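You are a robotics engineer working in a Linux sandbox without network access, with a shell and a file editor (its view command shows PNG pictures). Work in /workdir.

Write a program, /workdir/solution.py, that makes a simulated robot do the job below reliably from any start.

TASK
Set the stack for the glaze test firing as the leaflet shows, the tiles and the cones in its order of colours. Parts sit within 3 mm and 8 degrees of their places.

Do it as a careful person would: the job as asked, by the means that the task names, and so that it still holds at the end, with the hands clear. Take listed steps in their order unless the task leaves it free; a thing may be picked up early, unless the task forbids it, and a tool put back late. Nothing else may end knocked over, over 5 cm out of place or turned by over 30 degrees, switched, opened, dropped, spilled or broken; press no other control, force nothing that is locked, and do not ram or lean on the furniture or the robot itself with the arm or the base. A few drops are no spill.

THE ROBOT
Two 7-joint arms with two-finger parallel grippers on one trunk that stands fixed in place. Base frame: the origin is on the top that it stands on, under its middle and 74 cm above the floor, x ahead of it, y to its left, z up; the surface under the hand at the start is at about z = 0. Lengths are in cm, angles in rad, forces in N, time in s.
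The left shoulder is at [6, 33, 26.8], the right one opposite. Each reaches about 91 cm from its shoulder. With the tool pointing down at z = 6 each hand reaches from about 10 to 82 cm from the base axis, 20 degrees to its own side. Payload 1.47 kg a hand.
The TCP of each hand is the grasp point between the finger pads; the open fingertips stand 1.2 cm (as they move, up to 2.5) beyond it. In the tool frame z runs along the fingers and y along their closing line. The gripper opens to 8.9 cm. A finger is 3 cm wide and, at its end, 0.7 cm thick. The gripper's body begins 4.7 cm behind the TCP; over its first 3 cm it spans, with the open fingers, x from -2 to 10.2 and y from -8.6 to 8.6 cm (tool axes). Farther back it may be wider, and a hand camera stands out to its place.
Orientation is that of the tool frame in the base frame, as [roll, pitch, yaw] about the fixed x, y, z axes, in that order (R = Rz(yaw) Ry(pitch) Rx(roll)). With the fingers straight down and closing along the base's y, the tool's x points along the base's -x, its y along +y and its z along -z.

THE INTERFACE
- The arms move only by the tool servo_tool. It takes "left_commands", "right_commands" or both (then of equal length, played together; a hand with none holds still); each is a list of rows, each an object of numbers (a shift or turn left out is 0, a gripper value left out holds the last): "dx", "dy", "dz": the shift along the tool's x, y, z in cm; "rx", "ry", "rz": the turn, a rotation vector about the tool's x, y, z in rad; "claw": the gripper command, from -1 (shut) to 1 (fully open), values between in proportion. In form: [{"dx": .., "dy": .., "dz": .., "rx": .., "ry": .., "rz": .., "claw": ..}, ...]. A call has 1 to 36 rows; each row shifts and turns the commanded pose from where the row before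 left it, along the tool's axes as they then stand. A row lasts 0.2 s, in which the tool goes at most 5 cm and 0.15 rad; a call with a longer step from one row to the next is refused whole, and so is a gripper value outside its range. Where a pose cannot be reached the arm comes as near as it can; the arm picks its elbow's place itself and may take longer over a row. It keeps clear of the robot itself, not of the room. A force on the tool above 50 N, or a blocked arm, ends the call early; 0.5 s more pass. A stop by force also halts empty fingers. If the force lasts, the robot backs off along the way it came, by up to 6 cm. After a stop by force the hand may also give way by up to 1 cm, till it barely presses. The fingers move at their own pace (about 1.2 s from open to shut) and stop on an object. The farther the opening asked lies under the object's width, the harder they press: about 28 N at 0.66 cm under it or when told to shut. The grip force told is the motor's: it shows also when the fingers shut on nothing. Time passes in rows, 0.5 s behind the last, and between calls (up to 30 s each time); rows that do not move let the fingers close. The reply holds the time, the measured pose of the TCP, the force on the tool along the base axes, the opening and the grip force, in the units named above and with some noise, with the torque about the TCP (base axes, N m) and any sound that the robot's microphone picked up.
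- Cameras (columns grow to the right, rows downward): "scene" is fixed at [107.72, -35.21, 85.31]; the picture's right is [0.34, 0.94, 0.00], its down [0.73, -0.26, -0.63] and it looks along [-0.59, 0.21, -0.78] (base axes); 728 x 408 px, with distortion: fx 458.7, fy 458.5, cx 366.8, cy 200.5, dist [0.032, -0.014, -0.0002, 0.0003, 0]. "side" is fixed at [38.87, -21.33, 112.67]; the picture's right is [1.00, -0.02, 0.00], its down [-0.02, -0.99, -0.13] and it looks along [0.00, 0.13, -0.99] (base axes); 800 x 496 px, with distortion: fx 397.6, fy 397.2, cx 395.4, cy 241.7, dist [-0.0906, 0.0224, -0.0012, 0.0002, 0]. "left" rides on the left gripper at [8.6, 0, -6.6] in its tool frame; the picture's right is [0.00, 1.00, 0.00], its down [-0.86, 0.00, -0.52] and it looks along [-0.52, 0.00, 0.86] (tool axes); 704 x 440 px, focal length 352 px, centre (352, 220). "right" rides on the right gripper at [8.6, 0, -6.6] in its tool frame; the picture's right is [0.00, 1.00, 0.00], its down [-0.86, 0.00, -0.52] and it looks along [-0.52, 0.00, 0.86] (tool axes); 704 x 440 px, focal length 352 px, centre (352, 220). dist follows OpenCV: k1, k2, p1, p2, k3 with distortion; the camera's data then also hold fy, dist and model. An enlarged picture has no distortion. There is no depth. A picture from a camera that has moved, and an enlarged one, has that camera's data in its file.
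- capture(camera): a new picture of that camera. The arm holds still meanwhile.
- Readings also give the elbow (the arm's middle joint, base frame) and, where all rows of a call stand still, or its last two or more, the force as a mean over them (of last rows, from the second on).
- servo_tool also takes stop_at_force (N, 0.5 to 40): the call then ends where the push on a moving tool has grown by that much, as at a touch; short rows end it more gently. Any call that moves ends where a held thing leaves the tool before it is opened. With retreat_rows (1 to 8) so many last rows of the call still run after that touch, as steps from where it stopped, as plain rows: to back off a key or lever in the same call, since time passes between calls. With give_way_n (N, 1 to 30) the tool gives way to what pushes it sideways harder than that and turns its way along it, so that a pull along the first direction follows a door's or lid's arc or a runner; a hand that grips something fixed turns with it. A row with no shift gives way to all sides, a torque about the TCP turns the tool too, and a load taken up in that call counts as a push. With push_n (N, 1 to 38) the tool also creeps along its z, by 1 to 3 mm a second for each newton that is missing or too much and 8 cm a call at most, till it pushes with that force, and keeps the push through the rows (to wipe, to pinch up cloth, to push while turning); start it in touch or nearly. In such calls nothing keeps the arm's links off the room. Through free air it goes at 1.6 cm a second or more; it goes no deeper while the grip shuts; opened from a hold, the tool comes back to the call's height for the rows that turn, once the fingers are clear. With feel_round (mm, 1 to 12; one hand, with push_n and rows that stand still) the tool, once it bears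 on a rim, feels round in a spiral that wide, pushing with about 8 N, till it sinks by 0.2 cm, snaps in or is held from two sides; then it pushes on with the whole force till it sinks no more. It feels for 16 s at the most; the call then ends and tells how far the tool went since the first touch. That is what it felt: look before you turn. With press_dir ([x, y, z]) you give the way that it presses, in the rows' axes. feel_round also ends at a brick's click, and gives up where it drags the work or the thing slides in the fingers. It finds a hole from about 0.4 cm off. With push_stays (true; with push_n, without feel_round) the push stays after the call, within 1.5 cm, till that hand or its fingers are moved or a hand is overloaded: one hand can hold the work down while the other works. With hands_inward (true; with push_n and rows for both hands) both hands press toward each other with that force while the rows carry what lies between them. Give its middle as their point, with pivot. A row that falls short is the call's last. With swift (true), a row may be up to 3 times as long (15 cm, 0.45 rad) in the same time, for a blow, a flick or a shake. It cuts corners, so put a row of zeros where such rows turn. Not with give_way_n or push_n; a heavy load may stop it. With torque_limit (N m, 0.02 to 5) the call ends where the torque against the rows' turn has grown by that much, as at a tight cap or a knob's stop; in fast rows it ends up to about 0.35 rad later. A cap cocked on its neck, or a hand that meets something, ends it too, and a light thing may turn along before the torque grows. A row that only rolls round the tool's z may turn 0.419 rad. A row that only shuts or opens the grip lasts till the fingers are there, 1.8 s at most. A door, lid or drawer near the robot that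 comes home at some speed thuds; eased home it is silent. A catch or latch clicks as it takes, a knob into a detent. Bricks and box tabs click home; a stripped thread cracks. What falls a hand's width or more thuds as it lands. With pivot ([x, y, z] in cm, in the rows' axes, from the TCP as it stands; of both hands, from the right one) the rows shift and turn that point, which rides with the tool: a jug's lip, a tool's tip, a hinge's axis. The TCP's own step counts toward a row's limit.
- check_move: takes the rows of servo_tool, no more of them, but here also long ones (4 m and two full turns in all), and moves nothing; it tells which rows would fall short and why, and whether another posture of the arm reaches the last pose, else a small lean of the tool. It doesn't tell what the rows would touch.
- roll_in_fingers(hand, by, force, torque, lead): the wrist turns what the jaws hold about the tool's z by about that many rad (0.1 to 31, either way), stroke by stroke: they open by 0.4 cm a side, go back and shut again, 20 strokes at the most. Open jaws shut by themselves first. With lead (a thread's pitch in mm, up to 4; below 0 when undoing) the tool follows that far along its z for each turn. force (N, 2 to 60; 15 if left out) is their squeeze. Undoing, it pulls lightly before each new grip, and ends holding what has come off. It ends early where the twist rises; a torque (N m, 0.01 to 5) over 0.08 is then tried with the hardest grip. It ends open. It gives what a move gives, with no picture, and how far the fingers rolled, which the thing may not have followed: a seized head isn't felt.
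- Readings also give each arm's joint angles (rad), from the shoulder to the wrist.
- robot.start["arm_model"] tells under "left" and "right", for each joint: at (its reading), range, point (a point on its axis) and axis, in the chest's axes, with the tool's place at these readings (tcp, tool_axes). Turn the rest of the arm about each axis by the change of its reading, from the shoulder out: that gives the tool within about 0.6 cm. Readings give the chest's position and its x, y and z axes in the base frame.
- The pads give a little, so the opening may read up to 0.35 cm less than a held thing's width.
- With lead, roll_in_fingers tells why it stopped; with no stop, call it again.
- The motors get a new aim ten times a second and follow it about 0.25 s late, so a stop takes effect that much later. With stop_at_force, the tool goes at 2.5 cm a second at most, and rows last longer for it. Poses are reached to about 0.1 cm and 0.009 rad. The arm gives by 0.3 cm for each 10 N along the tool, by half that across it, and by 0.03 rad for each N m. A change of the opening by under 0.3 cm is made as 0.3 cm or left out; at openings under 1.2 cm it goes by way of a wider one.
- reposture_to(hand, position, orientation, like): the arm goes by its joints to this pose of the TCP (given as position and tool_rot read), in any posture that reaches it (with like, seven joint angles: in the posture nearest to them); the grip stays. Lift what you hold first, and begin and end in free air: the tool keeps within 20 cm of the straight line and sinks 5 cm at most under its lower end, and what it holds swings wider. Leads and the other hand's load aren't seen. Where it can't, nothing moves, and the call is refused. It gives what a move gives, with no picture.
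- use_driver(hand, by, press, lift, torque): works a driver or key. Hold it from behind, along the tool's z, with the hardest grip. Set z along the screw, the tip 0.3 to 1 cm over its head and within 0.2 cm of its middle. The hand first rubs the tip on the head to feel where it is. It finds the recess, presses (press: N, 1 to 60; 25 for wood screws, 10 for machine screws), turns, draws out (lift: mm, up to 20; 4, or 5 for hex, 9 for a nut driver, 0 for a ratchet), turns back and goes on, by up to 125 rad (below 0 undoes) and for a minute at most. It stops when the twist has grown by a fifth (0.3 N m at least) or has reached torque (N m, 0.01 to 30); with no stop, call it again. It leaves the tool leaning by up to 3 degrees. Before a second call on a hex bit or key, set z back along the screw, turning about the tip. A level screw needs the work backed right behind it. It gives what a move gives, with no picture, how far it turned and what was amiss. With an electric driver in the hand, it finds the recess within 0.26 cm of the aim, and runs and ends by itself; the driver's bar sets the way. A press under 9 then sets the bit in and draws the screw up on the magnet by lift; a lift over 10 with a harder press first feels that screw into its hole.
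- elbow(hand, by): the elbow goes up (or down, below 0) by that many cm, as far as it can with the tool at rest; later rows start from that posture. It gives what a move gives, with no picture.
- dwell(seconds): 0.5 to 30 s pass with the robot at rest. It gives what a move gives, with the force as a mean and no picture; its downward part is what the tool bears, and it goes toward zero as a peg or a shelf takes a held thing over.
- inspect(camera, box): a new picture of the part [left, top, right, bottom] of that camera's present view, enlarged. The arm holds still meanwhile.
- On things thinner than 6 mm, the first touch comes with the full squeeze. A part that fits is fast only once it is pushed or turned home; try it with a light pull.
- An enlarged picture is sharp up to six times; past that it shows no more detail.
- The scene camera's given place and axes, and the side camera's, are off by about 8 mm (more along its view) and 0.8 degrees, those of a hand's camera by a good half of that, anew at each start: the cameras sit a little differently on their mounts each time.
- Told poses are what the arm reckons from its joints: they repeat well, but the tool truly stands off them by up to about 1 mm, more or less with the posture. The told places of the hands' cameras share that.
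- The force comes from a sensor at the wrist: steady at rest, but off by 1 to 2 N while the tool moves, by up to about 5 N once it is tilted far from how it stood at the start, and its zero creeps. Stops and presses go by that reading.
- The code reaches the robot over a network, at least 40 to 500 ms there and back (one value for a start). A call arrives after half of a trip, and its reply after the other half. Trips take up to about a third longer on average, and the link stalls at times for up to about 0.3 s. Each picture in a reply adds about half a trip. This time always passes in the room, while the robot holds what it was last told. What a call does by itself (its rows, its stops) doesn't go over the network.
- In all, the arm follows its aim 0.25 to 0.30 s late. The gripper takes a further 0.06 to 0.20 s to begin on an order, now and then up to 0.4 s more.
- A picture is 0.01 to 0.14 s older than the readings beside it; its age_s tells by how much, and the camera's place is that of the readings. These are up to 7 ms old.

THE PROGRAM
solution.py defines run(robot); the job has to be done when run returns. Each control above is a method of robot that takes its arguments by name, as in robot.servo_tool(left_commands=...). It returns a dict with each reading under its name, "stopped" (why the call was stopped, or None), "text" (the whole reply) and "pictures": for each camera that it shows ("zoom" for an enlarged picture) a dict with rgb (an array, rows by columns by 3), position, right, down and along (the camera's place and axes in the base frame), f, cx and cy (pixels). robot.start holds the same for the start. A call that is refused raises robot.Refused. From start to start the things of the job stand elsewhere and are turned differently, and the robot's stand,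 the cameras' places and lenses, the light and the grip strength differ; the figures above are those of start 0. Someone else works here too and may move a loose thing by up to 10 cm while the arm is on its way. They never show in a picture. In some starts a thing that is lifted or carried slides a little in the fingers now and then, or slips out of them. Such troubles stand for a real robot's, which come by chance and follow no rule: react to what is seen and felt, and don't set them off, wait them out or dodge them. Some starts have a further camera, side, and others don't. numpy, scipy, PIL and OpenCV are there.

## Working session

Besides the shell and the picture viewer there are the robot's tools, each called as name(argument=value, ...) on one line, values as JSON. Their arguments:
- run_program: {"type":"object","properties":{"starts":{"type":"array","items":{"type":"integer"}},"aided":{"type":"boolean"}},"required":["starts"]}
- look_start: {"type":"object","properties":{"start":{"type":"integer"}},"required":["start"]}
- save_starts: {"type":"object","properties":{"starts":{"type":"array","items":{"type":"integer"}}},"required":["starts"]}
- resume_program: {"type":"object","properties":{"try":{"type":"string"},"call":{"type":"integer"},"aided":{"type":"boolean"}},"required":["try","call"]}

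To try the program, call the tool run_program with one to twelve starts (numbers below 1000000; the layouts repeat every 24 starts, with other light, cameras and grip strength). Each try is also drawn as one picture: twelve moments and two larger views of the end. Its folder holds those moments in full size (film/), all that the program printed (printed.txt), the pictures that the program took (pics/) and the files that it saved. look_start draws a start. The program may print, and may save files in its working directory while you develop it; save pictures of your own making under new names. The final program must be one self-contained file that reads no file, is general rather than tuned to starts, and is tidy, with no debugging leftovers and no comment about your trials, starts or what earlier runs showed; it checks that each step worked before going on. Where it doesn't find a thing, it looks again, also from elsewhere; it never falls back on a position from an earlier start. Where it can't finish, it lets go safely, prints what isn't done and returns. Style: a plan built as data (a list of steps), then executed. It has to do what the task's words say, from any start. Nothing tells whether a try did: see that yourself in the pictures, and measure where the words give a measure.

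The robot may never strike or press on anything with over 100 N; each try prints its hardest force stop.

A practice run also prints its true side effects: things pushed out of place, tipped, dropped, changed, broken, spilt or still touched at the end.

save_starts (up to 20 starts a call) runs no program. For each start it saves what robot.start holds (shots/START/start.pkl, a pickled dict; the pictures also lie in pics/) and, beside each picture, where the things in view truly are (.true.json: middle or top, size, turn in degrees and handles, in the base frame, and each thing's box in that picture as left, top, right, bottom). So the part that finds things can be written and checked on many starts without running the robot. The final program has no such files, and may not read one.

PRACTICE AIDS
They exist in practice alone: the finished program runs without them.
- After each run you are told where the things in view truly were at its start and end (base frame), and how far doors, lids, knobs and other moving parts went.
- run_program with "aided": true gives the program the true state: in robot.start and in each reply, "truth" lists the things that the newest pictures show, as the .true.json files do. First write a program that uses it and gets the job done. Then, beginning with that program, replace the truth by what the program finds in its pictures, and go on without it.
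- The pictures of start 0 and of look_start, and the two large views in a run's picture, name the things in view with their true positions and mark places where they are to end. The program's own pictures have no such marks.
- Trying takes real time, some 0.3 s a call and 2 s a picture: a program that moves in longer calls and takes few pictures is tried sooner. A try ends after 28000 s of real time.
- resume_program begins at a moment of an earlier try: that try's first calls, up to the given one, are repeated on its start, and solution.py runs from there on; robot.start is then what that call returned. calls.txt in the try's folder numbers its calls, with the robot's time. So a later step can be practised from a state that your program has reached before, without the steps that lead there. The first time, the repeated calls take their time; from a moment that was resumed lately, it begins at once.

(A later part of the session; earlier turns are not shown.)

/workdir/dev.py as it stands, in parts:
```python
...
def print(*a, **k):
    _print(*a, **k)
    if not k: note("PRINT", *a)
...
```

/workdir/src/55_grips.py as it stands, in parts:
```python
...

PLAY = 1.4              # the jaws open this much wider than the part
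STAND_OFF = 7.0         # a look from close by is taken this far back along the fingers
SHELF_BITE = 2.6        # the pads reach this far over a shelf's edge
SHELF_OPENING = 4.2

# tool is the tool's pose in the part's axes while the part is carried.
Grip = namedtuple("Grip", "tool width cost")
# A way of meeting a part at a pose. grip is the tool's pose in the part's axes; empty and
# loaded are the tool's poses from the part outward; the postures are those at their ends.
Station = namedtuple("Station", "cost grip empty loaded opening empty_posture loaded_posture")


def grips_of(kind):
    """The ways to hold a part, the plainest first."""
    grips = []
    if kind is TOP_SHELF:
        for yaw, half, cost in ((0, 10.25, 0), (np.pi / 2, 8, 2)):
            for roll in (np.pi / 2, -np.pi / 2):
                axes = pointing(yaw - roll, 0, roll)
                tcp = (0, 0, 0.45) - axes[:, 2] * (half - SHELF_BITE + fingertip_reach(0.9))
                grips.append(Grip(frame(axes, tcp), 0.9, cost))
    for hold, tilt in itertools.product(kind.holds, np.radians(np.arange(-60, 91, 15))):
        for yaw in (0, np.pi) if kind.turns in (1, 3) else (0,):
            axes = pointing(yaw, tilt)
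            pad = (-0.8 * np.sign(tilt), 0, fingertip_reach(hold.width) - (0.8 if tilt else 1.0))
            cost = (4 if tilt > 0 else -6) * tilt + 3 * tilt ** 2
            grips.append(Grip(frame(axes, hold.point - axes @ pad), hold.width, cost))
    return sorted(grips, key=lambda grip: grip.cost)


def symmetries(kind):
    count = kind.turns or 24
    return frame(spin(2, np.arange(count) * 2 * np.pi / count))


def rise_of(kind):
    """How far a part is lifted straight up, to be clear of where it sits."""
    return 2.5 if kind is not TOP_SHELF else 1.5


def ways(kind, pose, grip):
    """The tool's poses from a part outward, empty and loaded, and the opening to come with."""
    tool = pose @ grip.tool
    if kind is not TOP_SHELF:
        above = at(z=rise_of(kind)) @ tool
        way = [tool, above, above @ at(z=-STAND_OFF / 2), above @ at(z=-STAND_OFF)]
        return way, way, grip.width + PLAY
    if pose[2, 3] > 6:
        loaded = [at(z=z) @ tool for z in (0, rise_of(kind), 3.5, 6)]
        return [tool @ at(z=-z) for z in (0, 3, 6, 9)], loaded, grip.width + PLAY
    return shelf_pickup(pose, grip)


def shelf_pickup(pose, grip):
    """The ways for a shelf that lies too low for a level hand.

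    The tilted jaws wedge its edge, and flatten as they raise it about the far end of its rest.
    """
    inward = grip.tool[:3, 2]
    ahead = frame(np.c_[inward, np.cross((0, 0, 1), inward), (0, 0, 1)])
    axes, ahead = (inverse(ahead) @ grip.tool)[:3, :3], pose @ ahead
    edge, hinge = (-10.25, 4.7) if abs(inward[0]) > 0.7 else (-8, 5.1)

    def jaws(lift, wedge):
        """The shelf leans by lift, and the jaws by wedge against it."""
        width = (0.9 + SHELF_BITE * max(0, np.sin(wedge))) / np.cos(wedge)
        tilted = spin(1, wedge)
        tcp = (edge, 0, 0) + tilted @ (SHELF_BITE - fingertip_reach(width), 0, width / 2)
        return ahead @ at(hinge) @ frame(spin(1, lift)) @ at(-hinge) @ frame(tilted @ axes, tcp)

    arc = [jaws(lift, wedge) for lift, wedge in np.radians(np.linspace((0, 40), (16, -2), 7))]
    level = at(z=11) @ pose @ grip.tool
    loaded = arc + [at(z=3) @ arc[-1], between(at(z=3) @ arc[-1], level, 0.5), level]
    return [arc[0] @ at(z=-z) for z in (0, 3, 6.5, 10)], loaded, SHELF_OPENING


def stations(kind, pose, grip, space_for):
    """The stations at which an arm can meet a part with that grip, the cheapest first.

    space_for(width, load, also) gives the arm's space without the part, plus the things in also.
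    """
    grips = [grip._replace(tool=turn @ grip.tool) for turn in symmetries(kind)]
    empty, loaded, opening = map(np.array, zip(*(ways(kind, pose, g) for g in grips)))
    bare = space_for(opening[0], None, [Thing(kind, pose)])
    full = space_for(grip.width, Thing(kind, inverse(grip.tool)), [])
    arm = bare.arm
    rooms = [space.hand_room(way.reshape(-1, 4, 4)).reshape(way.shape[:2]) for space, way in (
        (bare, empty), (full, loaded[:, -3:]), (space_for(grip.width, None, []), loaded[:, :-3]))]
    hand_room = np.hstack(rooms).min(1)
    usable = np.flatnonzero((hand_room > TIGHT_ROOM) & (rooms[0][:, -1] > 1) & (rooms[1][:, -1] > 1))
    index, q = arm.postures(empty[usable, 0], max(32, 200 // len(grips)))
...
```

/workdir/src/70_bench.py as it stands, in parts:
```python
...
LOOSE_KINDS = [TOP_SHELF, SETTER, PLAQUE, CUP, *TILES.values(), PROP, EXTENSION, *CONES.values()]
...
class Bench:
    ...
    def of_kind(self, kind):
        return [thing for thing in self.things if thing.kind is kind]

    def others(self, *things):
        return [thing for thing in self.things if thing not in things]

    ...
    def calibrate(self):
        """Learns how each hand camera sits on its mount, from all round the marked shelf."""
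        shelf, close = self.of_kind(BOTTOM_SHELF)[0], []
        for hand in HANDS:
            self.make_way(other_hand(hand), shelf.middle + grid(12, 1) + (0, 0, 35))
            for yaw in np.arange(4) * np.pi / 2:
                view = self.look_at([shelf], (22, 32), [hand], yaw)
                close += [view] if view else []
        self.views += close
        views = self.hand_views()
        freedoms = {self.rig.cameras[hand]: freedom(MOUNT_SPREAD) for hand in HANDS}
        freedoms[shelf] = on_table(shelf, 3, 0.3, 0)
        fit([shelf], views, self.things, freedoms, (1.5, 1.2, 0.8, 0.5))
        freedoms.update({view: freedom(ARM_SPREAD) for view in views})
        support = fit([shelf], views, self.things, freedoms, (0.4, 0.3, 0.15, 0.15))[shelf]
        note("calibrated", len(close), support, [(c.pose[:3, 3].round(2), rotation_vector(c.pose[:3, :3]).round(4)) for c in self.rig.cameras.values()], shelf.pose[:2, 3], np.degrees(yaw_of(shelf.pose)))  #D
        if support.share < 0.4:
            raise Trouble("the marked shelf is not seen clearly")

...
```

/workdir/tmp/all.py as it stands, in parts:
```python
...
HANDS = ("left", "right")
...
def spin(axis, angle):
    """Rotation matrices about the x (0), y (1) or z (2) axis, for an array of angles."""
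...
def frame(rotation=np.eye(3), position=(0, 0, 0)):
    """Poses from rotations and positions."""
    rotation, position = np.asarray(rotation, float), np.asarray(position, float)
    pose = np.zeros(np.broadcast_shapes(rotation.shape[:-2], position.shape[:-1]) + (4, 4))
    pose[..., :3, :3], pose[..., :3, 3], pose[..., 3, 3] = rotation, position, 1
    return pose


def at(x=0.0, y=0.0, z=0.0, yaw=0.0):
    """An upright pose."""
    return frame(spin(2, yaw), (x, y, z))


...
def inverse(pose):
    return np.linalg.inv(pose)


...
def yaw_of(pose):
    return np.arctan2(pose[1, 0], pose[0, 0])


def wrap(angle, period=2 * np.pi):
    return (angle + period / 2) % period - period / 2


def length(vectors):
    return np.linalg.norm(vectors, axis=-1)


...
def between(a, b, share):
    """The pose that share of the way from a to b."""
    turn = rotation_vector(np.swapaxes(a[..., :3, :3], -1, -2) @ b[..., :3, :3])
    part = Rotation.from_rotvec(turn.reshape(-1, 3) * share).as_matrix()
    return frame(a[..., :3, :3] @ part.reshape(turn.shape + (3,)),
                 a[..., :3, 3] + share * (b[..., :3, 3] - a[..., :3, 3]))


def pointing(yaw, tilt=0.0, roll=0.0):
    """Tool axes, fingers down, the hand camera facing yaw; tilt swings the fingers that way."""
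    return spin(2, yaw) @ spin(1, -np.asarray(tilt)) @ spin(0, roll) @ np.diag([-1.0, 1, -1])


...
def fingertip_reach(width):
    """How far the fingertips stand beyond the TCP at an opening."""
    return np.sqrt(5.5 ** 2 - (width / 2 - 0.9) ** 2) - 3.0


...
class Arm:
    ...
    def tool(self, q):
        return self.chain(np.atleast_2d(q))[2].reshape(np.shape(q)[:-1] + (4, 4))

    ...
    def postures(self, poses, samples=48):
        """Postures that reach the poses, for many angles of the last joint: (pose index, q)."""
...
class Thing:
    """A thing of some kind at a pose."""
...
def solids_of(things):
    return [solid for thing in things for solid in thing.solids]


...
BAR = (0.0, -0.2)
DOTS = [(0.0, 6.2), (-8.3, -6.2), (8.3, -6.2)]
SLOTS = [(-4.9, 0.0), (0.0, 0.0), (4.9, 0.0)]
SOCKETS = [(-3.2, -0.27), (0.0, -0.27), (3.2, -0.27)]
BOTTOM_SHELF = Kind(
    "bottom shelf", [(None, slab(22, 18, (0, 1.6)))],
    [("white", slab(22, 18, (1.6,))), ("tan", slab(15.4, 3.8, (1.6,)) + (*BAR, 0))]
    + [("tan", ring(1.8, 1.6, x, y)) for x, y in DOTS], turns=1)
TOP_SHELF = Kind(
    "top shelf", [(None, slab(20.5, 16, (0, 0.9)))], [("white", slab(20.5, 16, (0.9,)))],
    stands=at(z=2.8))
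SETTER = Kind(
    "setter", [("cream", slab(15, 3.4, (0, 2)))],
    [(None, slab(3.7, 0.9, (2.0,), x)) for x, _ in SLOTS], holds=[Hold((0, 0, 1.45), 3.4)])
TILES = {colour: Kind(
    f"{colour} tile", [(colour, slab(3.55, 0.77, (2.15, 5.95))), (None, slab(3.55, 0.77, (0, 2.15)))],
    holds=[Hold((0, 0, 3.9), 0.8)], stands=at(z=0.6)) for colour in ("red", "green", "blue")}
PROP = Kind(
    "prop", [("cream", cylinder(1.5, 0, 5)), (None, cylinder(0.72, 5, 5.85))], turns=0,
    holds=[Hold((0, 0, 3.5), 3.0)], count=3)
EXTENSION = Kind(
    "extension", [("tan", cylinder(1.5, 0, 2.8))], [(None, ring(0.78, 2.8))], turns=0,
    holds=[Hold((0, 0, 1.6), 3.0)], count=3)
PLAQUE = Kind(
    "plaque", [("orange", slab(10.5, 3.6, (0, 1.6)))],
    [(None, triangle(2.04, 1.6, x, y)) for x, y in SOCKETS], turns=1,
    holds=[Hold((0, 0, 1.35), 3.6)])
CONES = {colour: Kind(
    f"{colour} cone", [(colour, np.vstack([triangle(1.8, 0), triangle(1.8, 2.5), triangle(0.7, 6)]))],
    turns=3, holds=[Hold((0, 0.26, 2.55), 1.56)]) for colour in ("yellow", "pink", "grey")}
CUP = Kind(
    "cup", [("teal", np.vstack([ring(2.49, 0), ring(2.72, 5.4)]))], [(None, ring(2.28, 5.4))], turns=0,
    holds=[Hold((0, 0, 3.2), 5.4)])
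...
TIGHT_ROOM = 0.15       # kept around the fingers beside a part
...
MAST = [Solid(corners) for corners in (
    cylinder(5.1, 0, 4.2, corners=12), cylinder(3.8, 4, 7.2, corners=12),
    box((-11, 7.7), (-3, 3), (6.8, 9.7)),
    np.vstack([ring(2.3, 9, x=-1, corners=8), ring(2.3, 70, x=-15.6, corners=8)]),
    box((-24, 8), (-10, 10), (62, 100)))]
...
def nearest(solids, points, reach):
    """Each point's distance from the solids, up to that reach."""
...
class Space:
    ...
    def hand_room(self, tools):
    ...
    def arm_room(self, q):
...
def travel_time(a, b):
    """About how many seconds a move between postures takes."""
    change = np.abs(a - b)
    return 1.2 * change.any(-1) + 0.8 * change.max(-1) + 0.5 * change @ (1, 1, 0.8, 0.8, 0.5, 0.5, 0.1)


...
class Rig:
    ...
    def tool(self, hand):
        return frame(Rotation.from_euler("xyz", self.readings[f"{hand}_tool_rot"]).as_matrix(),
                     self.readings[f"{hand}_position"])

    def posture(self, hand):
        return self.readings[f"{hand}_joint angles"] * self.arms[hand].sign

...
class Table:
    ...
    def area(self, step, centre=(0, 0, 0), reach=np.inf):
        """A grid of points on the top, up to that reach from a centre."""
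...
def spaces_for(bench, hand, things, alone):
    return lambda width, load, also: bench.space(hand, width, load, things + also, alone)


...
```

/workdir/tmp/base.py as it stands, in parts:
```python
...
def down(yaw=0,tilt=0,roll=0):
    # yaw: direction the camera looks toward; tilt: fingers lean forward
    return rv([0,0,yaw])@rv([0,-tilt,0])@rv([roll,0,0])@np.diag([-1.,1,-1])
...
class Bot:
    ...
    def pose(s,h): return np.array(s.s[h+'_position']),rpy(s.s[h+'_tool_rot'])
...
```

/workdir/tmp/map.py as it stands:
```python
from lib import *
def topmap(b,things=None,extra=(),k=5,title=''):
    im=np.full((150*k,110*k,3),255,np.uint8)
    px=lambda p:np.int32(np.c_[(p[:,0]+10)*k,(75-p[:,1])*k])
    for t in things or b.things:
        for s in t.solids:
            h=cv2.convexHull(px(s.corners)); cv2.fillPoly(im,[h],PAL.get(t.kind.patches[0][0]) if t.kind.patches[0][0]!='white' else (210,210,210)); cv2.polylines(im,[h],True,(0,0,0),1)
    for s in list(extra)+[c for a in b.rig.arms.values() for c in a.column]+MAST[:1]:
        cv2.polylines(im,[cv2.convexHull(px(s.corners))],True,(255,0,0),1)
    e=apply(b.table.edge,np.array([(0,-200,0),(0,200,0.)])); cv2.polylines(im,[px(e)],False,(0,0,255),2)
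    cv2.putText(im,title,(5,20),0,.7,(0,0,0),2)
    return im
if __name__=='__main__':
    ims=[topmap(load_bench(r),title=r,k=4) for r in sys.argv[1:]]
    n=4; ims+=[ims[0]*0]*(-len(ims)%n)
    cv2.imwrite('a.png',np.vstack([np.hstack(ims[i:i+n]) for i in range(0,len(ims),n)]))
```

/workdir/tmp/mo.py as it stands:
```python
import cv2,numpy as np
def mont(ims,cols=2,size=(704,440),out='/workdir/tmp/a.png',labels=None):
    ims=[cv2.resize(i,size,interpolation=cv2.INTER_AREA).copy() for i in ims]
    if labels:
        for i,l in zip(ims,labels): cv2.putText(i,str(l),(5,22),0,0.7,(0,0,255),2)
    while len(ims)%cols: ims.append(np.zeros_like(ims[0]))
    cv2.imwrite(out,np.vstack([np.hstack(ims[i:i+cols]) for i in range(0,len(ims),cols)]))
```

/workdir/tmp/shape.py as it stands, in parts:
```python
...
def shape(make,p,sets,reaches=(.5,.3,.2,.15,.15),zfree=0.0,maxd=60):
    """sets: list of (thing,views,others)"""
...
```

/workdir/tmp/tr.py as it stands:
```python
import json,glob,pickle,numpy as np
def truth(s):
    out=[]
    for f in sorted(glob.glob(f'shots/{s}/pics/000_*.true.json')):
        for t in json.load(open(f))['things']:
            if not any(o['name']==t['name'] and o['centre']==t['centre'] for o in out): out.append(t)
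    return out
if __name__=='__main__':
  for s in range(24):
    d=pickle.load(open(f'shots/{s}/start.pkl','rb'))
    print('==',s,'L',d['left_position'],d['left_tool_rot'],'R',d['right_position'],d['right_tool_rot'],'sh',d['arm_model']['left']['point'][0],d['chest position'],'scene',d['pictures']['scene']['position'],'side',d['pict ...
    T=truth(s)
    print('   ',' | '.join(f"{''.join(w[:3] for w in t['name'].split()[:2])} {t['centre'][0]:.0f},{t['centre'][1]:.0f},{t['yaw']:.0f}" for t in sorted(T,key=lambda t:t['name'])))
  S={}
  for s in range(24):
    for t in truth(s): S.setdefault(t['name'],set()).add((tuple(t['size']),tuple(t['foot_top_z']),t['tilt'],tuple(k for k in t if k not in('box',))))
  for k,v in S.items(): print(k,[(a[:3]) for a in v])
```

```bash
cd /workdir && python - <<'E'
p='src/70_bench.py'; s=open(p).read()
s=s.replace('''        shelf, close = self.of_kind(BOTTOM_SHELF)[0], []
''','''        shelf, close = self.of_kind(BOTTOM_SHELF)[0], []
        shelf.pose[2, 3] = 0
''')
open(p,'w').write(s)
p='src/55_grips.py'; s=open(p).read()
s=s.replace('''        for yaw, half, cost in ((0, 10.25, 0), (np.pi / 2, 8, 2)):
            for roll in (np.pi / 2, -np.pi / 2):
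                axes = pointing(yaw - roll, 0, roll)
                tcp = (0, 0, 0.45) - axes[:, 2] * (half - SHELF_BITE + fingertip_reach(0.9))
                grips.append(Grip(frame(axes, tcp), 0.9, cost))
''','''        for yaw, half, offsets in ((0, 10.25, (0, -2.6, 2.6, -5.2, 5.2)), (np.pi / 2, 8, (0, -2.3, 2.3, -4.5, 4.5, -7, 7))):
            for roll, offset in itertools.product((np.pi / 2, -np.pi / 2), offsets):
                axes = pointing(yaw - roll, 0, roll)
                tcp = (0, 0, 0.45) + axes @ (offset, 0, SHELF_BITE - half - fingertip_reach(0.9))
                grips.append(Grip(frame(axes, tcp), 0.9, 0.7 * abs(offset)))
''')
s=s.replace('''    axes, ahead = (inverse(ahead) @ grip.tool)[:3, :3], pose @ ahead
''','''    axes, ahead = (inverse(ahead) @ grip.tool)[:3, :3], pose @ ahead
    offset = (inverse(ahead) @ pose @ grip.tool)[1, 3]
''').replace("tcp = (edge, 0, 0) + tilted","tcp = (edge, offset, 0) + tilted")
open(p,'w').write(s)
E
cat >> tmp/lib.py <<'E'
_layout=layout
def layout(s):
    b=_layout(s)
    for t in b.things: t.pose[2,3]=t.kind.stands[2,3]
    return b
LAY=[s for s in range(24) if s!=22]
def plan(b):
    B=b.of_kind(BOTTOM_SHELF)[0].pose
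    P=[(SETTER,at(*BAR,1.6))]+[(TILES[c],at(*BAR,1.6)@at(*s,.6)) for c,s in zip(('blue','green','red'),SLOTS)]+[(PROP,at(*d,1.6)) for d in DOTS]+[(EXTENSION,at(*d,6.6)) for d in DOTS]+[(TOP_SHELF,at(z=9.4)),(PLAQUE,at(-2,-3.6,10.3))]+[(CONES[c],at(-2,-3.6,10.3)@at(*s,.5)) for c,s in zip(('yellow','pink','grey'),SOCKETS)]+[(CUP,at(2,3,10.3))]
    return [(k,B@p) for k,p in P]
def stage(s,name):
    b=layout(s);done=[]
    for k,goal in plan(b):
        th=[t for t in b.of_kind(k) if t not in done][0];done.append(th)
        if k.name==name: return b,th,goal,done
        th.pose=goal
E
cat > tmp/t30.py <<'E'
from lib import *
for s in map(int,sys.argv[1:]):
    b,th,goal,done=stage(s,'top shelf'); out=[]
    for label,things in (('all',b.others(th)),('clear',[t for t in b.others(th) if t in done or t.kind not in LOOSE_KINDS])):
        res={}
        for grip in grips_of(TOP_SHELF):
            for hand in HANDS:
                sf=spaces_for(b,hand,things,True); key=hand[0]+('S' if abs(grip.tool[0,2])>.7 else 'L')
                a=stations(TOP_SHELF,th.pose,grip,sf); c=stations(TOP_SHELF,goal,grip,sf)
                r=res.setdefault(key,[0,0,0,99]); r[0]+=bool(a); r[1]+=bool(c); r[2]+=bool(a and c)
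                if a and c: r[3]=min(r[3],round(a[0].cost+c[0].cost))
        out.append(label+' '+' '.join(f'{k}:{v[0]}/{v[1]}/{v[2]}'+(f'({v[3]})' if v[2] else '') for k,v in sorted(res.items())))
    print(s,' | '.join(out),flush=True)
E
par(){ (python $1 0 1 2 3 4 5 6 7 8 9 10 11 > tmp/o1.txt 2>&1 & python $1 12 13 14 15 16 17 18 19 20 21 23 > tmp/o2.txt 2>&1; wait); cat tmp/o1.txt tmp/o2.txt; }; declare -f par > tmp/par.sh; time par tmp/t30.py
```

```text
0 all lL:0/0/0 lS:4/0/0 rL:2/0/0 rS:4/8/4(14) | clear lL:0/0/0 lS:4/0/0 rL:2/0/0 rS:4/8/4(14)
1 all lL:0/0/0 lS:0/8/0 rL:0/0/0 rS:6/2/0 | clear lL:0/0/0 lS:0/8/0 rL:0/0/0 rS:10/4/4(15)
2 all lL:0/5/0 lS:1/0/0 rL:0/0/0 rS:5/0/0 | clear lL:0/7/0 lS:1/0/0 rL:0/5/0 rS:10/0/0
3 all lL:0/6/0 lS:2/0/0 rL:0/0/0 rS:10/0/0 | clear lL:0/10/0 lS:2/0/0 rL:0/0/0 rS:10/0/0
4 all lL:0/0/0 lS:2/6/2(25) rL:0/0/0 rS:4/6/4(16) | clear lL:0/0/0 lS:2/8/2(25) rL:0/3/0 rS:10/8/8(9)
5 all lL:0/0/0 lS:0/8/0 rL:0/0/0 rS:10/2/2(15) | clear lL:0/0/0 lS:0/8/0 rL:0/0/0 rS:10/6/6(12)
6 all lL:0/0/0 lS:0/8/0 rL:2/0/0 rS:2/0/0 | clear lL:0/0/0 lS:0/8/0 rL:2/0/0 rS:10/0/0
7 all lL:0/5/0 lS:4/2/2(18) rL:0/2/0 rS:10/0/0 | clear lL:0/5/0 lS:4/2/2(18) rL:0/8/0 rS:10/0/0
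8 all lL:0/0/0 lS:0/0/0 rL:0/0/0 rS:0/8/0 | clear lL:0/6/0 lS:0/0/0 rL:0/6/0 rS:0/8/0
9 all lL:0/0/0 lS:0/2/0 rL:0/0/0 rS:0/2/0 | clear lL:0/0/0 lS:0/2/0 rL:1/10/0 rS:0/2/0
10 all lL:0/0/0 lS:0/0/0 rL:0/0/0 rS:0/6/0 | clear lL:0/0/0 lS:0/0/0 rL:0/0/0 rS:0/8/0
11 all lL:0/1/0 lS:0/8/0 rL:0/0/0 rS:4/4/2(19) | clear lL:2/1/0 lS:0/8/0 rL:2/0/0 rS:10/6/6(14)
12 all lL:0/0/0 lS:0/8/0 rL:1/0/0 rS:10/2/2(23) | clear lL:0/0/0 lS:0/8/0 rL:1/0/0 rS:10/2/2(23)
13 all lL:0/2/0 lS:0/0/0 rL:0/0/0 rS:0/8/0 | clear lL:0/2/0 lS:0/0/0 rL:1/0/0 rS:0/8/0
14 all lL:0/8/0 lS:6/0/0 rL:0/10/0 rS:0/8/0 | clear lL:0/8/0 lS:8/0/0 rL:0/10/0 rS:1/8/1(18)
15 all lL:0/4/0 lS:0/0/0 rL:0/0/0 rS:6/0/0 | clear lL:0/10/0 lS:0/0/0 rL:0/2/0 rS:10/0/0
16 all lL:0/0/0 lS:0/8/0 rL:0/4/0 rS:0/8/0 | clear lL:0/0/0 lS:0/8/0 rL:0/10/0 rS:0/8/0
17 all lL:0/6/0 lS:0/0/0 rL:0/6/0 rS:6/0/0 | clear lL:0/10/0 lS:0/0/0 rL:0/8/0 rS:10/1/1(25)
18 all lL:0/0/0 lS:0/0/0 rL:0/10/0 rS:0/0/0 | clear lL:0/0/0 lS:0/0/0 rL:1/10/0 rS:0/0/0
19 all lL:0/0/0 lS:0/2/0 rL:0/2/0 rS:0/0/0 | clear lL:0/0/0 lS:0/2/0 rL:1/10/0 rS:0/0/0
20 all lL:0/2/0 lS:0/6/0 rL:0/0/0 rS:2/0/0 | clear lL:0/2/0 lS:0/8/0 rL:0/0/0 rS:10/8/8(13)
21 all lL:0/0/0 lS:0/0/0 rL:0/6/0 rS:0/0/0 | clear lL:0/0/0 lS:2/0/0 rL:0/10/0 rS:3/0/0
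23 all lL:0/0/0 lS:0/0/0 rL:0/2/0 rS:0/2/0 | clear lL:0/0/0 lS:0/2/0 rL:1/2/0 rS:0/2/0
real	0m41.345s
user	1m12.559s
sys	0m0.576s
```

```bash
cd /workdir && python - <<'E'
p='src/55_grips.py'; s=open(p).read()
a=s.index('def shelf_pickup'); b=s.index('def stations')
s=s[:a]+'''def shelf_pickup(pose, grip):
    """The ways for a shelf that lies too low for a level hand.

    The tilted jaws wedge its edge, and flatten as they raise it about the far end of its rest.
    """
    inward = grip.tool[:3, 2]
    ahead = frame(np.c_[inward, np.cross((0, 0, 1), inward), (0, 0, 1)])
    tool, ahead = inverse(ahead) @ grip.tool, pose @ ahead
    edge, hinge = (-10.25, 4.7) if abs(inward[0]) > 0.7 else (-8, 5.1)

    def jaws(lean, wedge, play=0.0):
        """The tool and its opening when the shelf leans, and the jaws stand at an angle to it."""
        width = (0.9 + SHELF_BITE * max(0, np.sin(wedge))) / np.cos(wedge) + play
        tilted = spin(1, wedge)
        tcp = (edge, tool[1, 3], 0) + tilted @ (SHELF_BITE - fingertip_reach(width), 0, width / 2 - play / 5)
        raised = ahead @ at(hinge) @ frame(spin(1, lean)) @ at(-hinge)
        return raised @ frame(tilted @ tool[:3, :3], tcp), width

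    entry, opening = jaws(0, grip.wedge, 1.0)
    shares = np.linspace(0, 1, 7)
    arc = [jaws(SHELF_LEAN * share, (grip.wedge + 0.03) * (1 - share ** 1.4) - 0.03)[0] for share in shares]
    level = at(z=13) @ pose @ grip.tool
    loaded = arc + [at(z=3) @ arc[-1], between(at(z=3) @ arc[-1], level, 0.5), level]
    return [entry @ at(z=-z) for z in (0, 3, 6.5, 10)], loaded, opening


'''+s[b:]
s=s.replace("SHELF_BITE = 2.6 ","SHELF_BITE = 2.5 ").replace("SHELF_OPENING = 4.2\n","SHELF_LEAN = 0.44       # the shelf is raised to this lean before it leaves its rest\n")
s=s.replace('Grip = namedtuple("Grip", "tool width cost")','Grip = namedtuple("Grip", "tool width cost wedge", defaults=[0])')
open(p,'w').write(s)
E
cat > tmp/t30.py <<'E'
from lib import *
for s in map(int,sys.argv[1:]):
    b,th,goal,done=stage(s,'top shelf'); out=[]
    for label,things in (('all',b.others(th)),('clear',[t for t in b.others(th) if t in done or t.kind not in LOOSE_KINDS])):
        res={}
        for grip in grips_of(TOP_SHELF):
            for hand in HANDS:
                sf=spaces_for(b,hand,things,True); key=hand[0]+('S' if abs(grip.tool[0,2])>.7 else 'L')
                r=res.setdefault(key,[0,0,0]) 
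                for i,w in enumerate((40,48,56)): r[i]+=bool(stations(TOP_SHELF,th.pose,grip._replace(wedge=np.radians(w)),sf))
        out.append(label+' '+' '.join(f'{k}:{v[0]}/{v[1]}/{v[2]}' for k,v in sorted(res.items()) if any(v)))
    print(s,' | '.join(out),flush=True)
E
. tmp/par.sh; par tmp/t30.py
```

```text
0 all lS:6/8/0 rL:2/2/0 rS:6/8/0 | clear lS:6/8/0 rL:2/2/0 rS:6/8/0
1 all lS:2/4/0 rS:6/4/0 | clear lS:2/4/0 rS:10/10/0
2 all lS:1/3/0 rL:2/2/0 rS:7/9/0 | clear lS:1/3/0 rL:2/2/0 rS:10/10/0
3 all lS:6/8/0 rS:10/10/0 | clear lS:6/8/0 rS:10/10/0
4 all lS:4/4/0 rS:6/8/0 | clear lS:4/4/0 rS:10/10/0
5 all lS:0/2/0 rS:10/10/0 | clear lS:3/5/0 rS:10/10/0
6 all lS:2/4/0 rL:2/2/0 rS:6/8/0 | clear lS:2/4/0 rL:2/2/0 rS:10/10/0
7 all lS:6/8/0 rS:10/10/0 | clear lS:6/8/0 rL:2/0/0 rS:10/10/0
8 all lS:0/2/0 rS:0/1/0 | clear lS:0/2/0 rS:0/1/0
9 all lS:2/2/0 | clear lS:2/2/0 rL:1/0/0
10 all lS:10/7/0 rS:8/5/0 | clear lS:10/7/0 rS:8/5/0
11 all lL:2/2/0 lS:0/2/0 rL:2/2/0 rS:4/4/0 | clear lL:2/2/0 lS:0/2/0 rL:2/2/0 rS:10/10/0
12 all rL:1/2/0 rS:10/10/0 | clear rL:1/2/0 rS:10/10/0
13 all rL:1/1/0 | clear rL:1/1/0
14 all lS:6/4/0 | clear lS:10/10/0 rS:2/1/0
15 all lS:0/1/0 rL:2/2/0 rS:10/10/0 | clear lS:0/1/0 rL:2/2/0 rS:10/10/0
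16 all lS:0/2/0 | clear lS:0/2/0
17 all lS:2/4/0 rS:10/10/0 | clear lS:2/4/0 rS:10/10/0
18 all lS:0/1/0 rL:0/1/0 | clear lS:0/1/0 rL:1/1/0
19 all lS:0/2/0 rL:1/0/0 rS:1/3/0 | clear lS:0/2/0 rL:1/1/0 rS:1/3/0
20 all lS:6/6/0 rS:8/10/0 | clear lS:8/10/0 rS:10/10/0
21 all lS:2/4/0 rL:1/2/0 rS:2/5/0 | clear lS:4/4/0 rL:1/2/0 rS:7/7/0
23 all lS:0/2/0 rL:1/3/0 rS:0/2/0 | clear lS:0/2/0 rL:1/3/0 rS:0/2/0
```

```bash
cd /workdir && python - <<'E'
p='src/55_grips.py'; s=open(p).read()
a=s.index('PLAY = 1.4'); b=s.index('def symmetries')
s=s[:a]+'''PLAY = 1.4              # the jaws open this much wider than the part
STAND_OFF = 7.0         # a look from close by is taken this far back along the fingers
SHELF_LEAN = 0.44       # a low shelf is raised to this lean before it leaves its rest
# How far the jaws are tilted to get under a low shelf, how far they then reach over its
# edge, and the cost of that.
WEDGES = [(0.72, 2.7, 0), (0.84, 2.5, 2), (0.96, 2.25, 8)]

# tool is the tool's pose in the part's axes while the part is carried.
Grip = namedtuple("Grip", "tool width cost wedge bite", defaults=[0, 0])
# A way of meeting a part at a pose. grip is the grip, turned by one of the part's symmetries;
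# empty and loaded are the tool's poses from the part outward, and the postures are those at
# their ends.
Station = namedtuple("Station", "cost grip empty loaded opening empty_posture loaded_posture")


def shelf_grips():
    """Grips on the top shelf's edges: square ones that start as a wedge, and level ones."""
    for side, half, offsets in ((0, 10.25, (0, 2.6, 5.2)), (np.pi / 2, 8, (0, 2.3, 4.5, 7))):
        offsets = {sign * offset for offset in offsets for sign in (1, -1)}
        styles = [(0, *wedge) for wedge in WEDGES] + [(skew, 0, 3.4, 3 * abs(skew)) for skew in (-0.7, 0, 0.7)]
        for offset, roll, (skew, wedge, bite, cost) in itertools.product(
                offsets, (np.pi / 2, -np.pi / 2), styles):
            axes = pointing(side + skew - roll, 0, roll)
            edge = spin(2, side) @ (-half, offset, 0.45)
            tool = frame(axes, edge + axes[:, 2] * (bite - fingertip_reach(0.9)))
            yield Grip(tool, 0.9, cost + 0.7 * abs(offset), wedge, bite)


@functools.cache
def grips_of(kind):
    """The ways to hold a part, the plainest first."""
    grips = list(shelf_grips()) if kind is TOP_SHELF else []
    for hold, tilt in itertools.product(kind.holds, np.radians(np.arange(-60, 91, 15))):
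        for yaw in (0, np.pi) if kind.turns in (1, 3) else (0,):
            axes = pointing(yaw, tilt)
            pad = (-0.8 * np.sign(tilt), 0, fingertip_reach(hold.width) - (0.8 if tilt else 1.0))
            cost = (4 if tilt > 0 else -6) * tilt + 3 * tilt ** 2
            grips.append(Grip(frame(axes, hold.point - axes @ pad), hold.width, cost))
    return sorted(grips, key=lambda grip: grip.cost)


'''+s[b:]
s=s.replace('''        width = (0.9 + SHELF_BITE * max(0, np.sin(wedge))) / np.cos(wedge) + play
        tilted = spin(1, wedge)
        tcp = (edge, tool[1, 3], 0) + tilted @ (SHELF_BITE - fingertip_reach(width), 0, width / 2 - play / 5)
''','''        width = (0.9 + grip.bite * max(0, np.sin(wedge))) / np.cos(wedge) + play
        tilted = spin(1, wedge)
        tcp = tilted @ (grip.bite - fingertip_reach(width), 0, width / 2 - play / 5) + (edge, tool[1, 3], 0)
''')
s=s.replace('''    if pose[2, 3] > 6:
''','''    if not lies_low(kind, pose):
''')
s=s.replace('''def ways(kind''','''def lies_low(kind, pose):
    """Whether this is a shelf that lies too low for a level hand."""
    return kind is TOP_SHELF and pose[2, 3] < 6


def ways(kind''')
s=s.replace('''    """The ways for a shelf that lies too low for a level hand.

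    The tilted jaws wedge its edge, and flatten as they raise it about the far end of its rest.
    """''','''    """The ways for a low shelf.

    The tilted jaws wedge its edge, and flatten as they raise it about the far end of its rest.
    """''')
s=s.replace('''    grips = [grip._replace(tool=turn @ grip.tool) for turn in symmetries(kind)]
''','''    if lies_low(kind, pose) and not grip.wedge:
        return []
    grips = [grip._replace(tool=turn @ grip.tool) for turn in symmetries(kind)]
''')
open(p,'w').write(s)
E
cat > src/75_planner.py <<'E'
# ---------------------------------------------------------------------- planning a transfer

# way holds the postures that the arm will pass through; goal is where the thing ends.
Transfer = namedtuple("Transfer", "cost hand source target goal way")


class Planner:
    """Plans how a thing gets to a pose while the other things stay where they are."""

    def __init__(self, bench, thing, things):
        self.bench, self.thing, self.kind, self.things = bench, thing, thing.kind, things
        self.grips, self.known = grips_of(thing.kind), {}

    def space(self, hand, width, load=None, also=()):
        return self.bench.space(hand, width, load, [*self.things, *also], alone=True)

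    def stations(self, pose, hand, number):
        key = pose.tobytes(), hand, number
        if key not in self.known:
            self.known[key] = stations(self.kind, pose, self.grips[number], functools.partial(self.space, hand))
        return self.known[key]

    def candidates(self, start, goal, onward):
        """The cheapest pairs of stations at which one arm can take the thing and set it down."""
        options = []
        for number, hand in itertools.product(range(len(self.grips)), HANDS):
            if len(options) > 12 and self.grips[number].cost + 12 > min(o.cost for o in options):
                break
            if not all(self.stations(pose, hand, number) for pose in ((goal, start) if onward else (start, goal))):
                continue
            sources, targets = self.stations(start, hand, number), self.stations(goal, hand, number)
            starts, ends = (np.array([s.loaded_posture for s in group]) for group in (sources, targets))
            reach = travel_time(np.array([s.empty_posture for s in sources]), self.bench.rig.posture(hand))
            costs = (travel_time(starts[:, None], ends) + np.c_[0.6 * reach + [s.cost for s in sources]]
                     + [t.cost for t in targets])
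            for _ in range(5):
                i, j = np.unravel_index(costs.argmin(), costs.shape)
                if costs[i, j] < np.inf:
                    options.append(Transfer(costs[i, j], hand, sources[i], targets[j], goal, None))
                costs[np.ix_(length(starts - starts[i]) < 1.5, length(ends - ends[j]) < 1.5)] = np.inf
        return sorted(options, key=lambda option: option.cost)

    def routed(self, options, start):
        """The first of the transfers for which there are clear routes, or None."""
        for option in options[:14]:
            hand, source = option.hand, option.source
            load = Thing(self.kind, inverse(source.grip.tool))
            legs = [(self.space(hand, source.grip.width, load),
                     source.loaded_posture, option.target.loaded_posture),
                    (self.space(hand, source.opening, None, [Thing(self.kind, start)]),
                     self.bench.rig.posture(hand), source.empty_posture)]
            way = []
            for space, begin, end in legs:
                route = space.route(begin, end, self.bench.random)
                if not route:
                    break
                way += [np.linspace(a, b, 8) for a, b in itertools.pairwise([begin, *route])]
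            else:
                return option._replace(way=np.vstack(way))
        return None

    def direct(self, goal):
        return self.routed(self.candidates(self.thing.pose, goal, False), self.thing.pose)

    def parking_places(self, goal, keep_off=()):
        """Poses at which the thing can stand for a while: on the table, or a shelf on its props."""
        if self.kind is TOP_SHELF:
            return [goal @ at(0, -1.5, yaw=turn) for turn in np.radians((0, 30, -30, 60, -60, 90, 45, -45, 75, -75))]
        places = self.bench.table.area(3)[3:-3, 3:-3].reshape(-1, 3)
        room = nearest(MAST + solids_of(self.things), places + (0, 0, 1), 20) - self.kind.radius
        for point in keep_off:
            room = np.minimum(room, length(places - point) - 18)
        reach = np.array([length((places - arm.shoulder)[:, :2]) for arm in self.bench.rig.arms.values()])
        costs = (np.abs(reach.min(0) - 40) + 0.3 * reach.max(0) + 5 * (9 - room).clip(0)
                 + 0.2 * length(places - self.thing.middle))
        costs[(room < 2) | (reach.min(0) < 20)] = np.inf
        poses = []
        while len(poses) < 16 and costs.min() < np.inf:
            best = places[costs.argmin()]
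            poses += [at(*best, self.bench.random.uniform(-np.pi, np.pi)) for _ in range(2)]
            costs[length(places - best) < 8] = np.inf
        return poses

    def by_way_of_parking(self, goal):
        """A transfer to a place from which another one leads to the goal, or None."""
        pairs = []
        for place in self.parking_places(goal):
            first = self.candidates(self.thing.pose, place, False)
            second = first and self.candidates(place, goal, True)
            if second:
                pairs.append((first[0].cost + second[0].cost, place, first, second))
            if len(pairs) > 3:
                break
        for _, place, first, second in sorted(pairs, key=lambda pair: pair[0]):
            transfer = self.routed(second, place) and self.routed(first, self.thing.pose)
            if transfer:
                return transfer
        return None
E
cat > tmp/t22.py <<'E'
from lib import *
def say(k,tr):
    g=tr.source.grip
    if k is TOP_SHELF: return f"{tr.hand[0]}{tr.cost:.0f}/w{np.degrees(g.wedge):.0f}@{g.tool[0,3]:.0f},{g.tool[1,3]:.0f}"
    return f"{tr.hand[0]}{tr.cost:.0f}"+(f"/{np.degrees(np.arcsin(np.clip(g.tool[2,0],-1,1))):.0f}" if abs(g.tool[2,0])>.01 else '')
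for s in map(int,sys.argv[1:]):
    b=layout(s);done=[];out=[];t0=time.time()
    for k,goal in plan(b):
        th=[t for t in b.of_kind(k) if t not in done][0];done.append(th); o=k.name[:3]+':'
        for _ in range(3):
            P=Planner(b,th,b.others(th)); tr=P.direct(goal) or P.by_way_of_parking(goal)
            if not tr: o+='NONE'; break
            b.rig.readings[tr.hand+'_joint angles']=tr.target.empty_posture*b.rig.arms[tr.hand].sign
            th.pose=tr.goal
            if tr.goal is goal:
                if o[-1]!=':' or tr.cost>18 or k is TOP_SHELF: o+=say(k,tr)
                break
            o+=say(k,tr)+'>'
        th.pose=goal
        if o[-1]!=':': out.append(o)
    print(s,' '.join(out),round(time.time()-t0),flush=True)
E
. tmp/par.sh; time par tmp/t22.py
```

```text
0 red:l18 ext:l30/15 top:r23/w41@-10,0 yel:l31/45>r12 pin:r31/45>r13 38
1 ext:l28/-15 top:l28/w41@10,-5 pla:r23 pin:r21 gre:r17/-30>r15 39
2 ext:l20/-15 top:r38/w41@-7,-8>l36/w0@-5,7 yel:r18/15>r15 gre:r17/-30>r15 63
3 top:NONE pla:r27 yel:r20 pin:r19 68
4 top:r24/w41@10,-3 pla:r24 36
5 ext:r19/-15 top:r23/w41@-10,-3 pla:r18 yel:r21 gre:r20 35
6 ext:l18/15 ext:l27/-15 top:l30/w41@10,-5 pla:r22 29
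7 ext:l21/-15 top:NONE pla:r18 gre:r15/15>l14 83
8 top:r37/w48@-10,5 yel:l12/15>l14 pin:NONE gre:r16/-30>r14 36
9 top:l37/w41@-10,5 pla:NONE yel:r12/15>r12 25
10 ext:NONE ext:l20/-15 top:r28/w41@-10,0 gre:r19/-30>r13 50
11 ext:l22/-15 top:r24/w41@-10,-3 pla:NONE yel:r21 pin:r27 42
12 top:r31/w41@-10,5 yel:r18/-30>r15 pin:r19 34
13 ext:r19 top:r27/w41@-7,-8>r34/w0@8,7 pla:NONE gre:l23/30>l11 55
14 set:l24 top:l37/w41@-10,5>r16/w0@10,1 yel:r21/-30>r13 42
15 top:NONE pla:r25 yel:r16/-30>r15 pin:r24 gre:r19 57
16 top:l37/w48@-10,5 pla:NONE pin:r36/45>r14 28
17 top:NONE yel:r23 gre:r18 48
18 ext:r19 top:r34/w48@-7,-8>r12/w41@2,-8 pin:r30/45>l12 39
19 top:r24/w41@10,-0>r33/w41@-5,-8 48
20 top:l22/w41@10,-0 yel:r21 gre:r25 34
21 set:r24 ext:r25/-15>r7 top:r31/w41@7,8>r11/w41@-0,-8 gre:l18/30>l12 cup:l19/-30 72
23 ext:l18 top:r34/w48@10,-5>r18/w41@10,-3 pin:r19 80
real	9m6.141s
user	17m49.407s
sys	0m1.477s
```

```bash
cd /workdir && cat > tmp/t23.py <<'E'
from lib import *
def why(b,th,goal,things,grips=None):
  k=th.kind
  print(k.name,th.pose[:3,3],round(np.degrees(yaw_of(th.pose))),goal[:3,3],round(np.degrees(yaw_of(goal))),'near',[(t.kind.name,(t.middle-th.middle)[:2].round()) for t in things if length(t.middle-th.middle)<13])
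  P=Planner(b,th,things)
  for label,pose in (('src',th.pose),('goal',goal)):
    for hand in HANDS:
      out=[]
      for n,grip in enumerate(P.grips):
        sf=functools.partial(P.space,hand)
        grips=[grip._replace(tool=turn@grip.tool) for turn in symmetries(k)]
        empty,loaded,opening=map(np.array,zip(*(ways(k,pose,g) for g in grips)))
        bare=sf(opening[0],None,[Thing(k,pose)]);full=sf(grip.width,Thing(k,inverse(grip.tool)),[])
        rooms=np.hstack([space.hand_room(way.reshape(-1,4,4)).reshape(way.shape[:2]) for space,way in ((bare,empty),(full,loaded[:,-3:]),(sf(grip.width,None,[]),loaded[:,:-3]))]).min(1)
        i,q=bare.arm.postures(empty[:,0],32)
        if len(i):
            j=rooms[i].argmax(); ar=bare.arm_room(q); ok=rooms[i]>TIGHT_ROOM
            out.append(f"{np.degrees(np.arcsin(np.clip(grip.tool[2,0],-1,1))):.0f}:h{rooms[i[j]]:.1f}"+(f"a{ar[ok].max():.1f}n{len(P.stations(pose,hand,n))}" if ok.any() else ''))
      if label=='src' or not any('n' in o and not o.endswith('n0') for o in out): print('  ',label,hand,*out)
if __name__=='__main__':
  for a in sys.argv[1:]:
    s,name=a.split(':'); b,th,goal,done=stage(int(s),name); why(b,th,goal,b.others(th))
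E
python tmp/t23.py 9:plaque 11:plaque 13:plaque 16:plaque "8:pink cone" 10:extension | tr -d "'" | sed 's/array//g'
```

```text
plaque [ 81.273 -15.324   0.   ] 114 [55.719  0.161 10.3  ] 0 near [(yellow cone, ([-2.,  9.])), (grey cone, ([-7.,  1.]))]
   src left
   src right
plaque [12.611 -0.568  0.   ] -103 [32.33  13.508 10.3  ] -104 near []
   src left 0:h-1.5 0:h-1.5 -15:h-0.7 -15:h-1.5 15:h-1.5 15:h-0.7 -30:h-0.5 -30:h-1.3 30:h-0.8 30:h-0.5 -45:h-1.5 -45:h-1.5 45:h-0.9 45:h-0.9 -60:h-5.1 -60:h-5.1 60:h-1.1 60:h-1.1 -75:h-8.2 -75:h-8.2 -90:h-10.8 -90:h-10.8
   src right 0:h-1.5 0:h-1.5 -15:h-0.7 -15:h-1.5 15:h-1.5 15:h-0.7 -30:h-0.5 -30:h-1.3 30:h-0.8 30:h-0.5 -45:h-1.5 -45:h-1.5 45:h-0.9 45:h-0.9 -60:h-5.1 -60:h-5.1 60:h-1.1 60:h-1.1 -75:h-8.2 -75:h-8.2 -90:h-10.8 -90:h-10.8
plaque [ 42.249 -14.      0.   ] 9 [49.559  1.842 10.3  ] 90 near []
   src left 0:h0.1 0:h0.1 -15:h-0.0 -15:h-0.3 15:h-0.3 15:h-0.0 -30:h-0.5 -30:h-0.5 30:h-0.5 30:h-0.5 -45:h-1.5 -45:h-1.5 45:h-0.9 45:h-0.9 -60:h-5.1 60:h-1.1 -75:h-8.2 -90:h-10.8
   src right 0:h0.1 0:h0.1 -15:h-0.0 -15:h-0.3 15:h-0.3 15:h-0.0 -30:h-0.5 -30:h-0.5 30:h-0.5 30:h-0.5 -45:h-1.5 -45:h-1.5 45:h-0.9 45:h-0.9 -60:h-5.1 -60:h-5.1 60:h-1.1 60:h-1.1 -75:h-8.2 -75:h-8.2 -90:h-10.8
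plaque [65.299 12.428  0.   ] 6 [58.913 -4.288 10.3  ] 1 near [(prop, ([-5., -7.])), (extension, ([-5., -7.]))]
   src left 0:h-0.7 0:h-0.7 -15:h-0.8 -15:h-0.6 15:h-0.6 15:h-0.8 -30:h-1.3 30:h-1.2 -45:h-1.5 45:h-1.6 -60:h-5.1 60:h-1.6 -75:h-8.2 -90:h-10.8
   src right -15:h-0.8 15:h-0.8 -30:h-1.3 30:h-1.2 -45:h-1.5 45:h-1.6 -60:h-5.1 60:h-1.6 -75:h-8.2 -90:h-10.8
pink cone [ 93.835 -25.976   0.   ] 47 [60.245 -6.736 10.8  ] 73 near [(grey cone, ([-8.,  3.]))]
   src left
   src right -60:h-3.8 60:h-2.3 -75:h-7.0 -90:h-9.6
extension [50.168 11.012  0.   ] 0 [51.752 -5.143  6.6  ] -90 near [(blue tile, ([ -5., -11.]))]
   src left 0:h0.6a4.8n150 -15:h0.2a4.8n150 15:h0.2a4.8n150 -30:h-0.3 30:h-0.3 -45:h-1.2 45:h-0.7 -60:h-4.8 60:h-0.9 -75:h-8.0 -90:h-10.5
   src right 0:h0.6a4.8n150 -15:h0.2a4.8n150 15:h0.2a4.8n150 -30:h-0.3 30:h-0.3 -45:h-1.2 45:h-0.7 -60:h-4.8 60:h-0.9 -75:h-8.0 -90:h-10.5
```

```bash
cd /workdir && cat > tmp/t31.py <<'E'
from lib import *
for s in map(int,sys.argv[1:]):
    b,th,goal,done=stage(s,'top shelf'); P=Planner(b,th,b.others(th)); out=[]
    for place in P.parking_places(goal):
        f=P.candidates(th.pose,place,False); g=P.candidates(place,goal,True)
        r=''
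        if f and g: r=f'R{bool(P.routed(f,th.pose)):d}{bool(P.routed(g,place)):d}'
        out.append(f"{np.degrees(wrap(yaw_of(place)-yaw_of(goal))):.0f}:{f[0].hand[0]+str(round(f[0].cost)) if f else '-'}/{g[0].hand[0]+str(round(g[0].cost)) if g else '-'}{r}")
    print(s,*out,flush=True)
E
(python tmp/t31.py 3 7 > tmp/o1.txt & python tmp/t31.py 15 17 > tmp/o2.txt; wait); cat tmp/o1.txt tmp/o2.txt; cat > tmp/t32.py <<'E'
from lib import *
from map import topmap
ims=[]
for s in (3,7,15,17):
    b,th,goal,done=stage(s,'top shelf'); ims.append(topmap(b,extra=Thing(TOP_SHELF,goal).solids,k=4,title=str(s))[60:540])
cv2.imwrite('/workdir/tmp/a.png',np.hstack(ims))
E
python tmp/t32.py
```

```text
3 0:-/l14 30:r35/l21R01 -30:-/l15 60:l23/- -60:r18/- 90:l23/- 45:l30/- -45:r17/- 75:l22/- -75:r29/-
7 0:l30/l18R01 30:-/- -30:l42/l19R01 60:l22/l22R10 -60:-/l34 90:l24/l25R10 45:l24/- -45:-/- 75:l23/l22R10 -75:l67/l41R00
15 0:-/l17 30:r31/- -30:-/l19 60:-/l36 -60:-/l26 90:-/- 45:-/l23 -45:r61/l21R01 75:-/- -75:r24/-
17 0:-/l16 30:-/r25 -30:-/l17 60:-/- -60:r17/- 90:r24/- 45:-/- -45:r23/- 75:r29/- -75:r20/-
```

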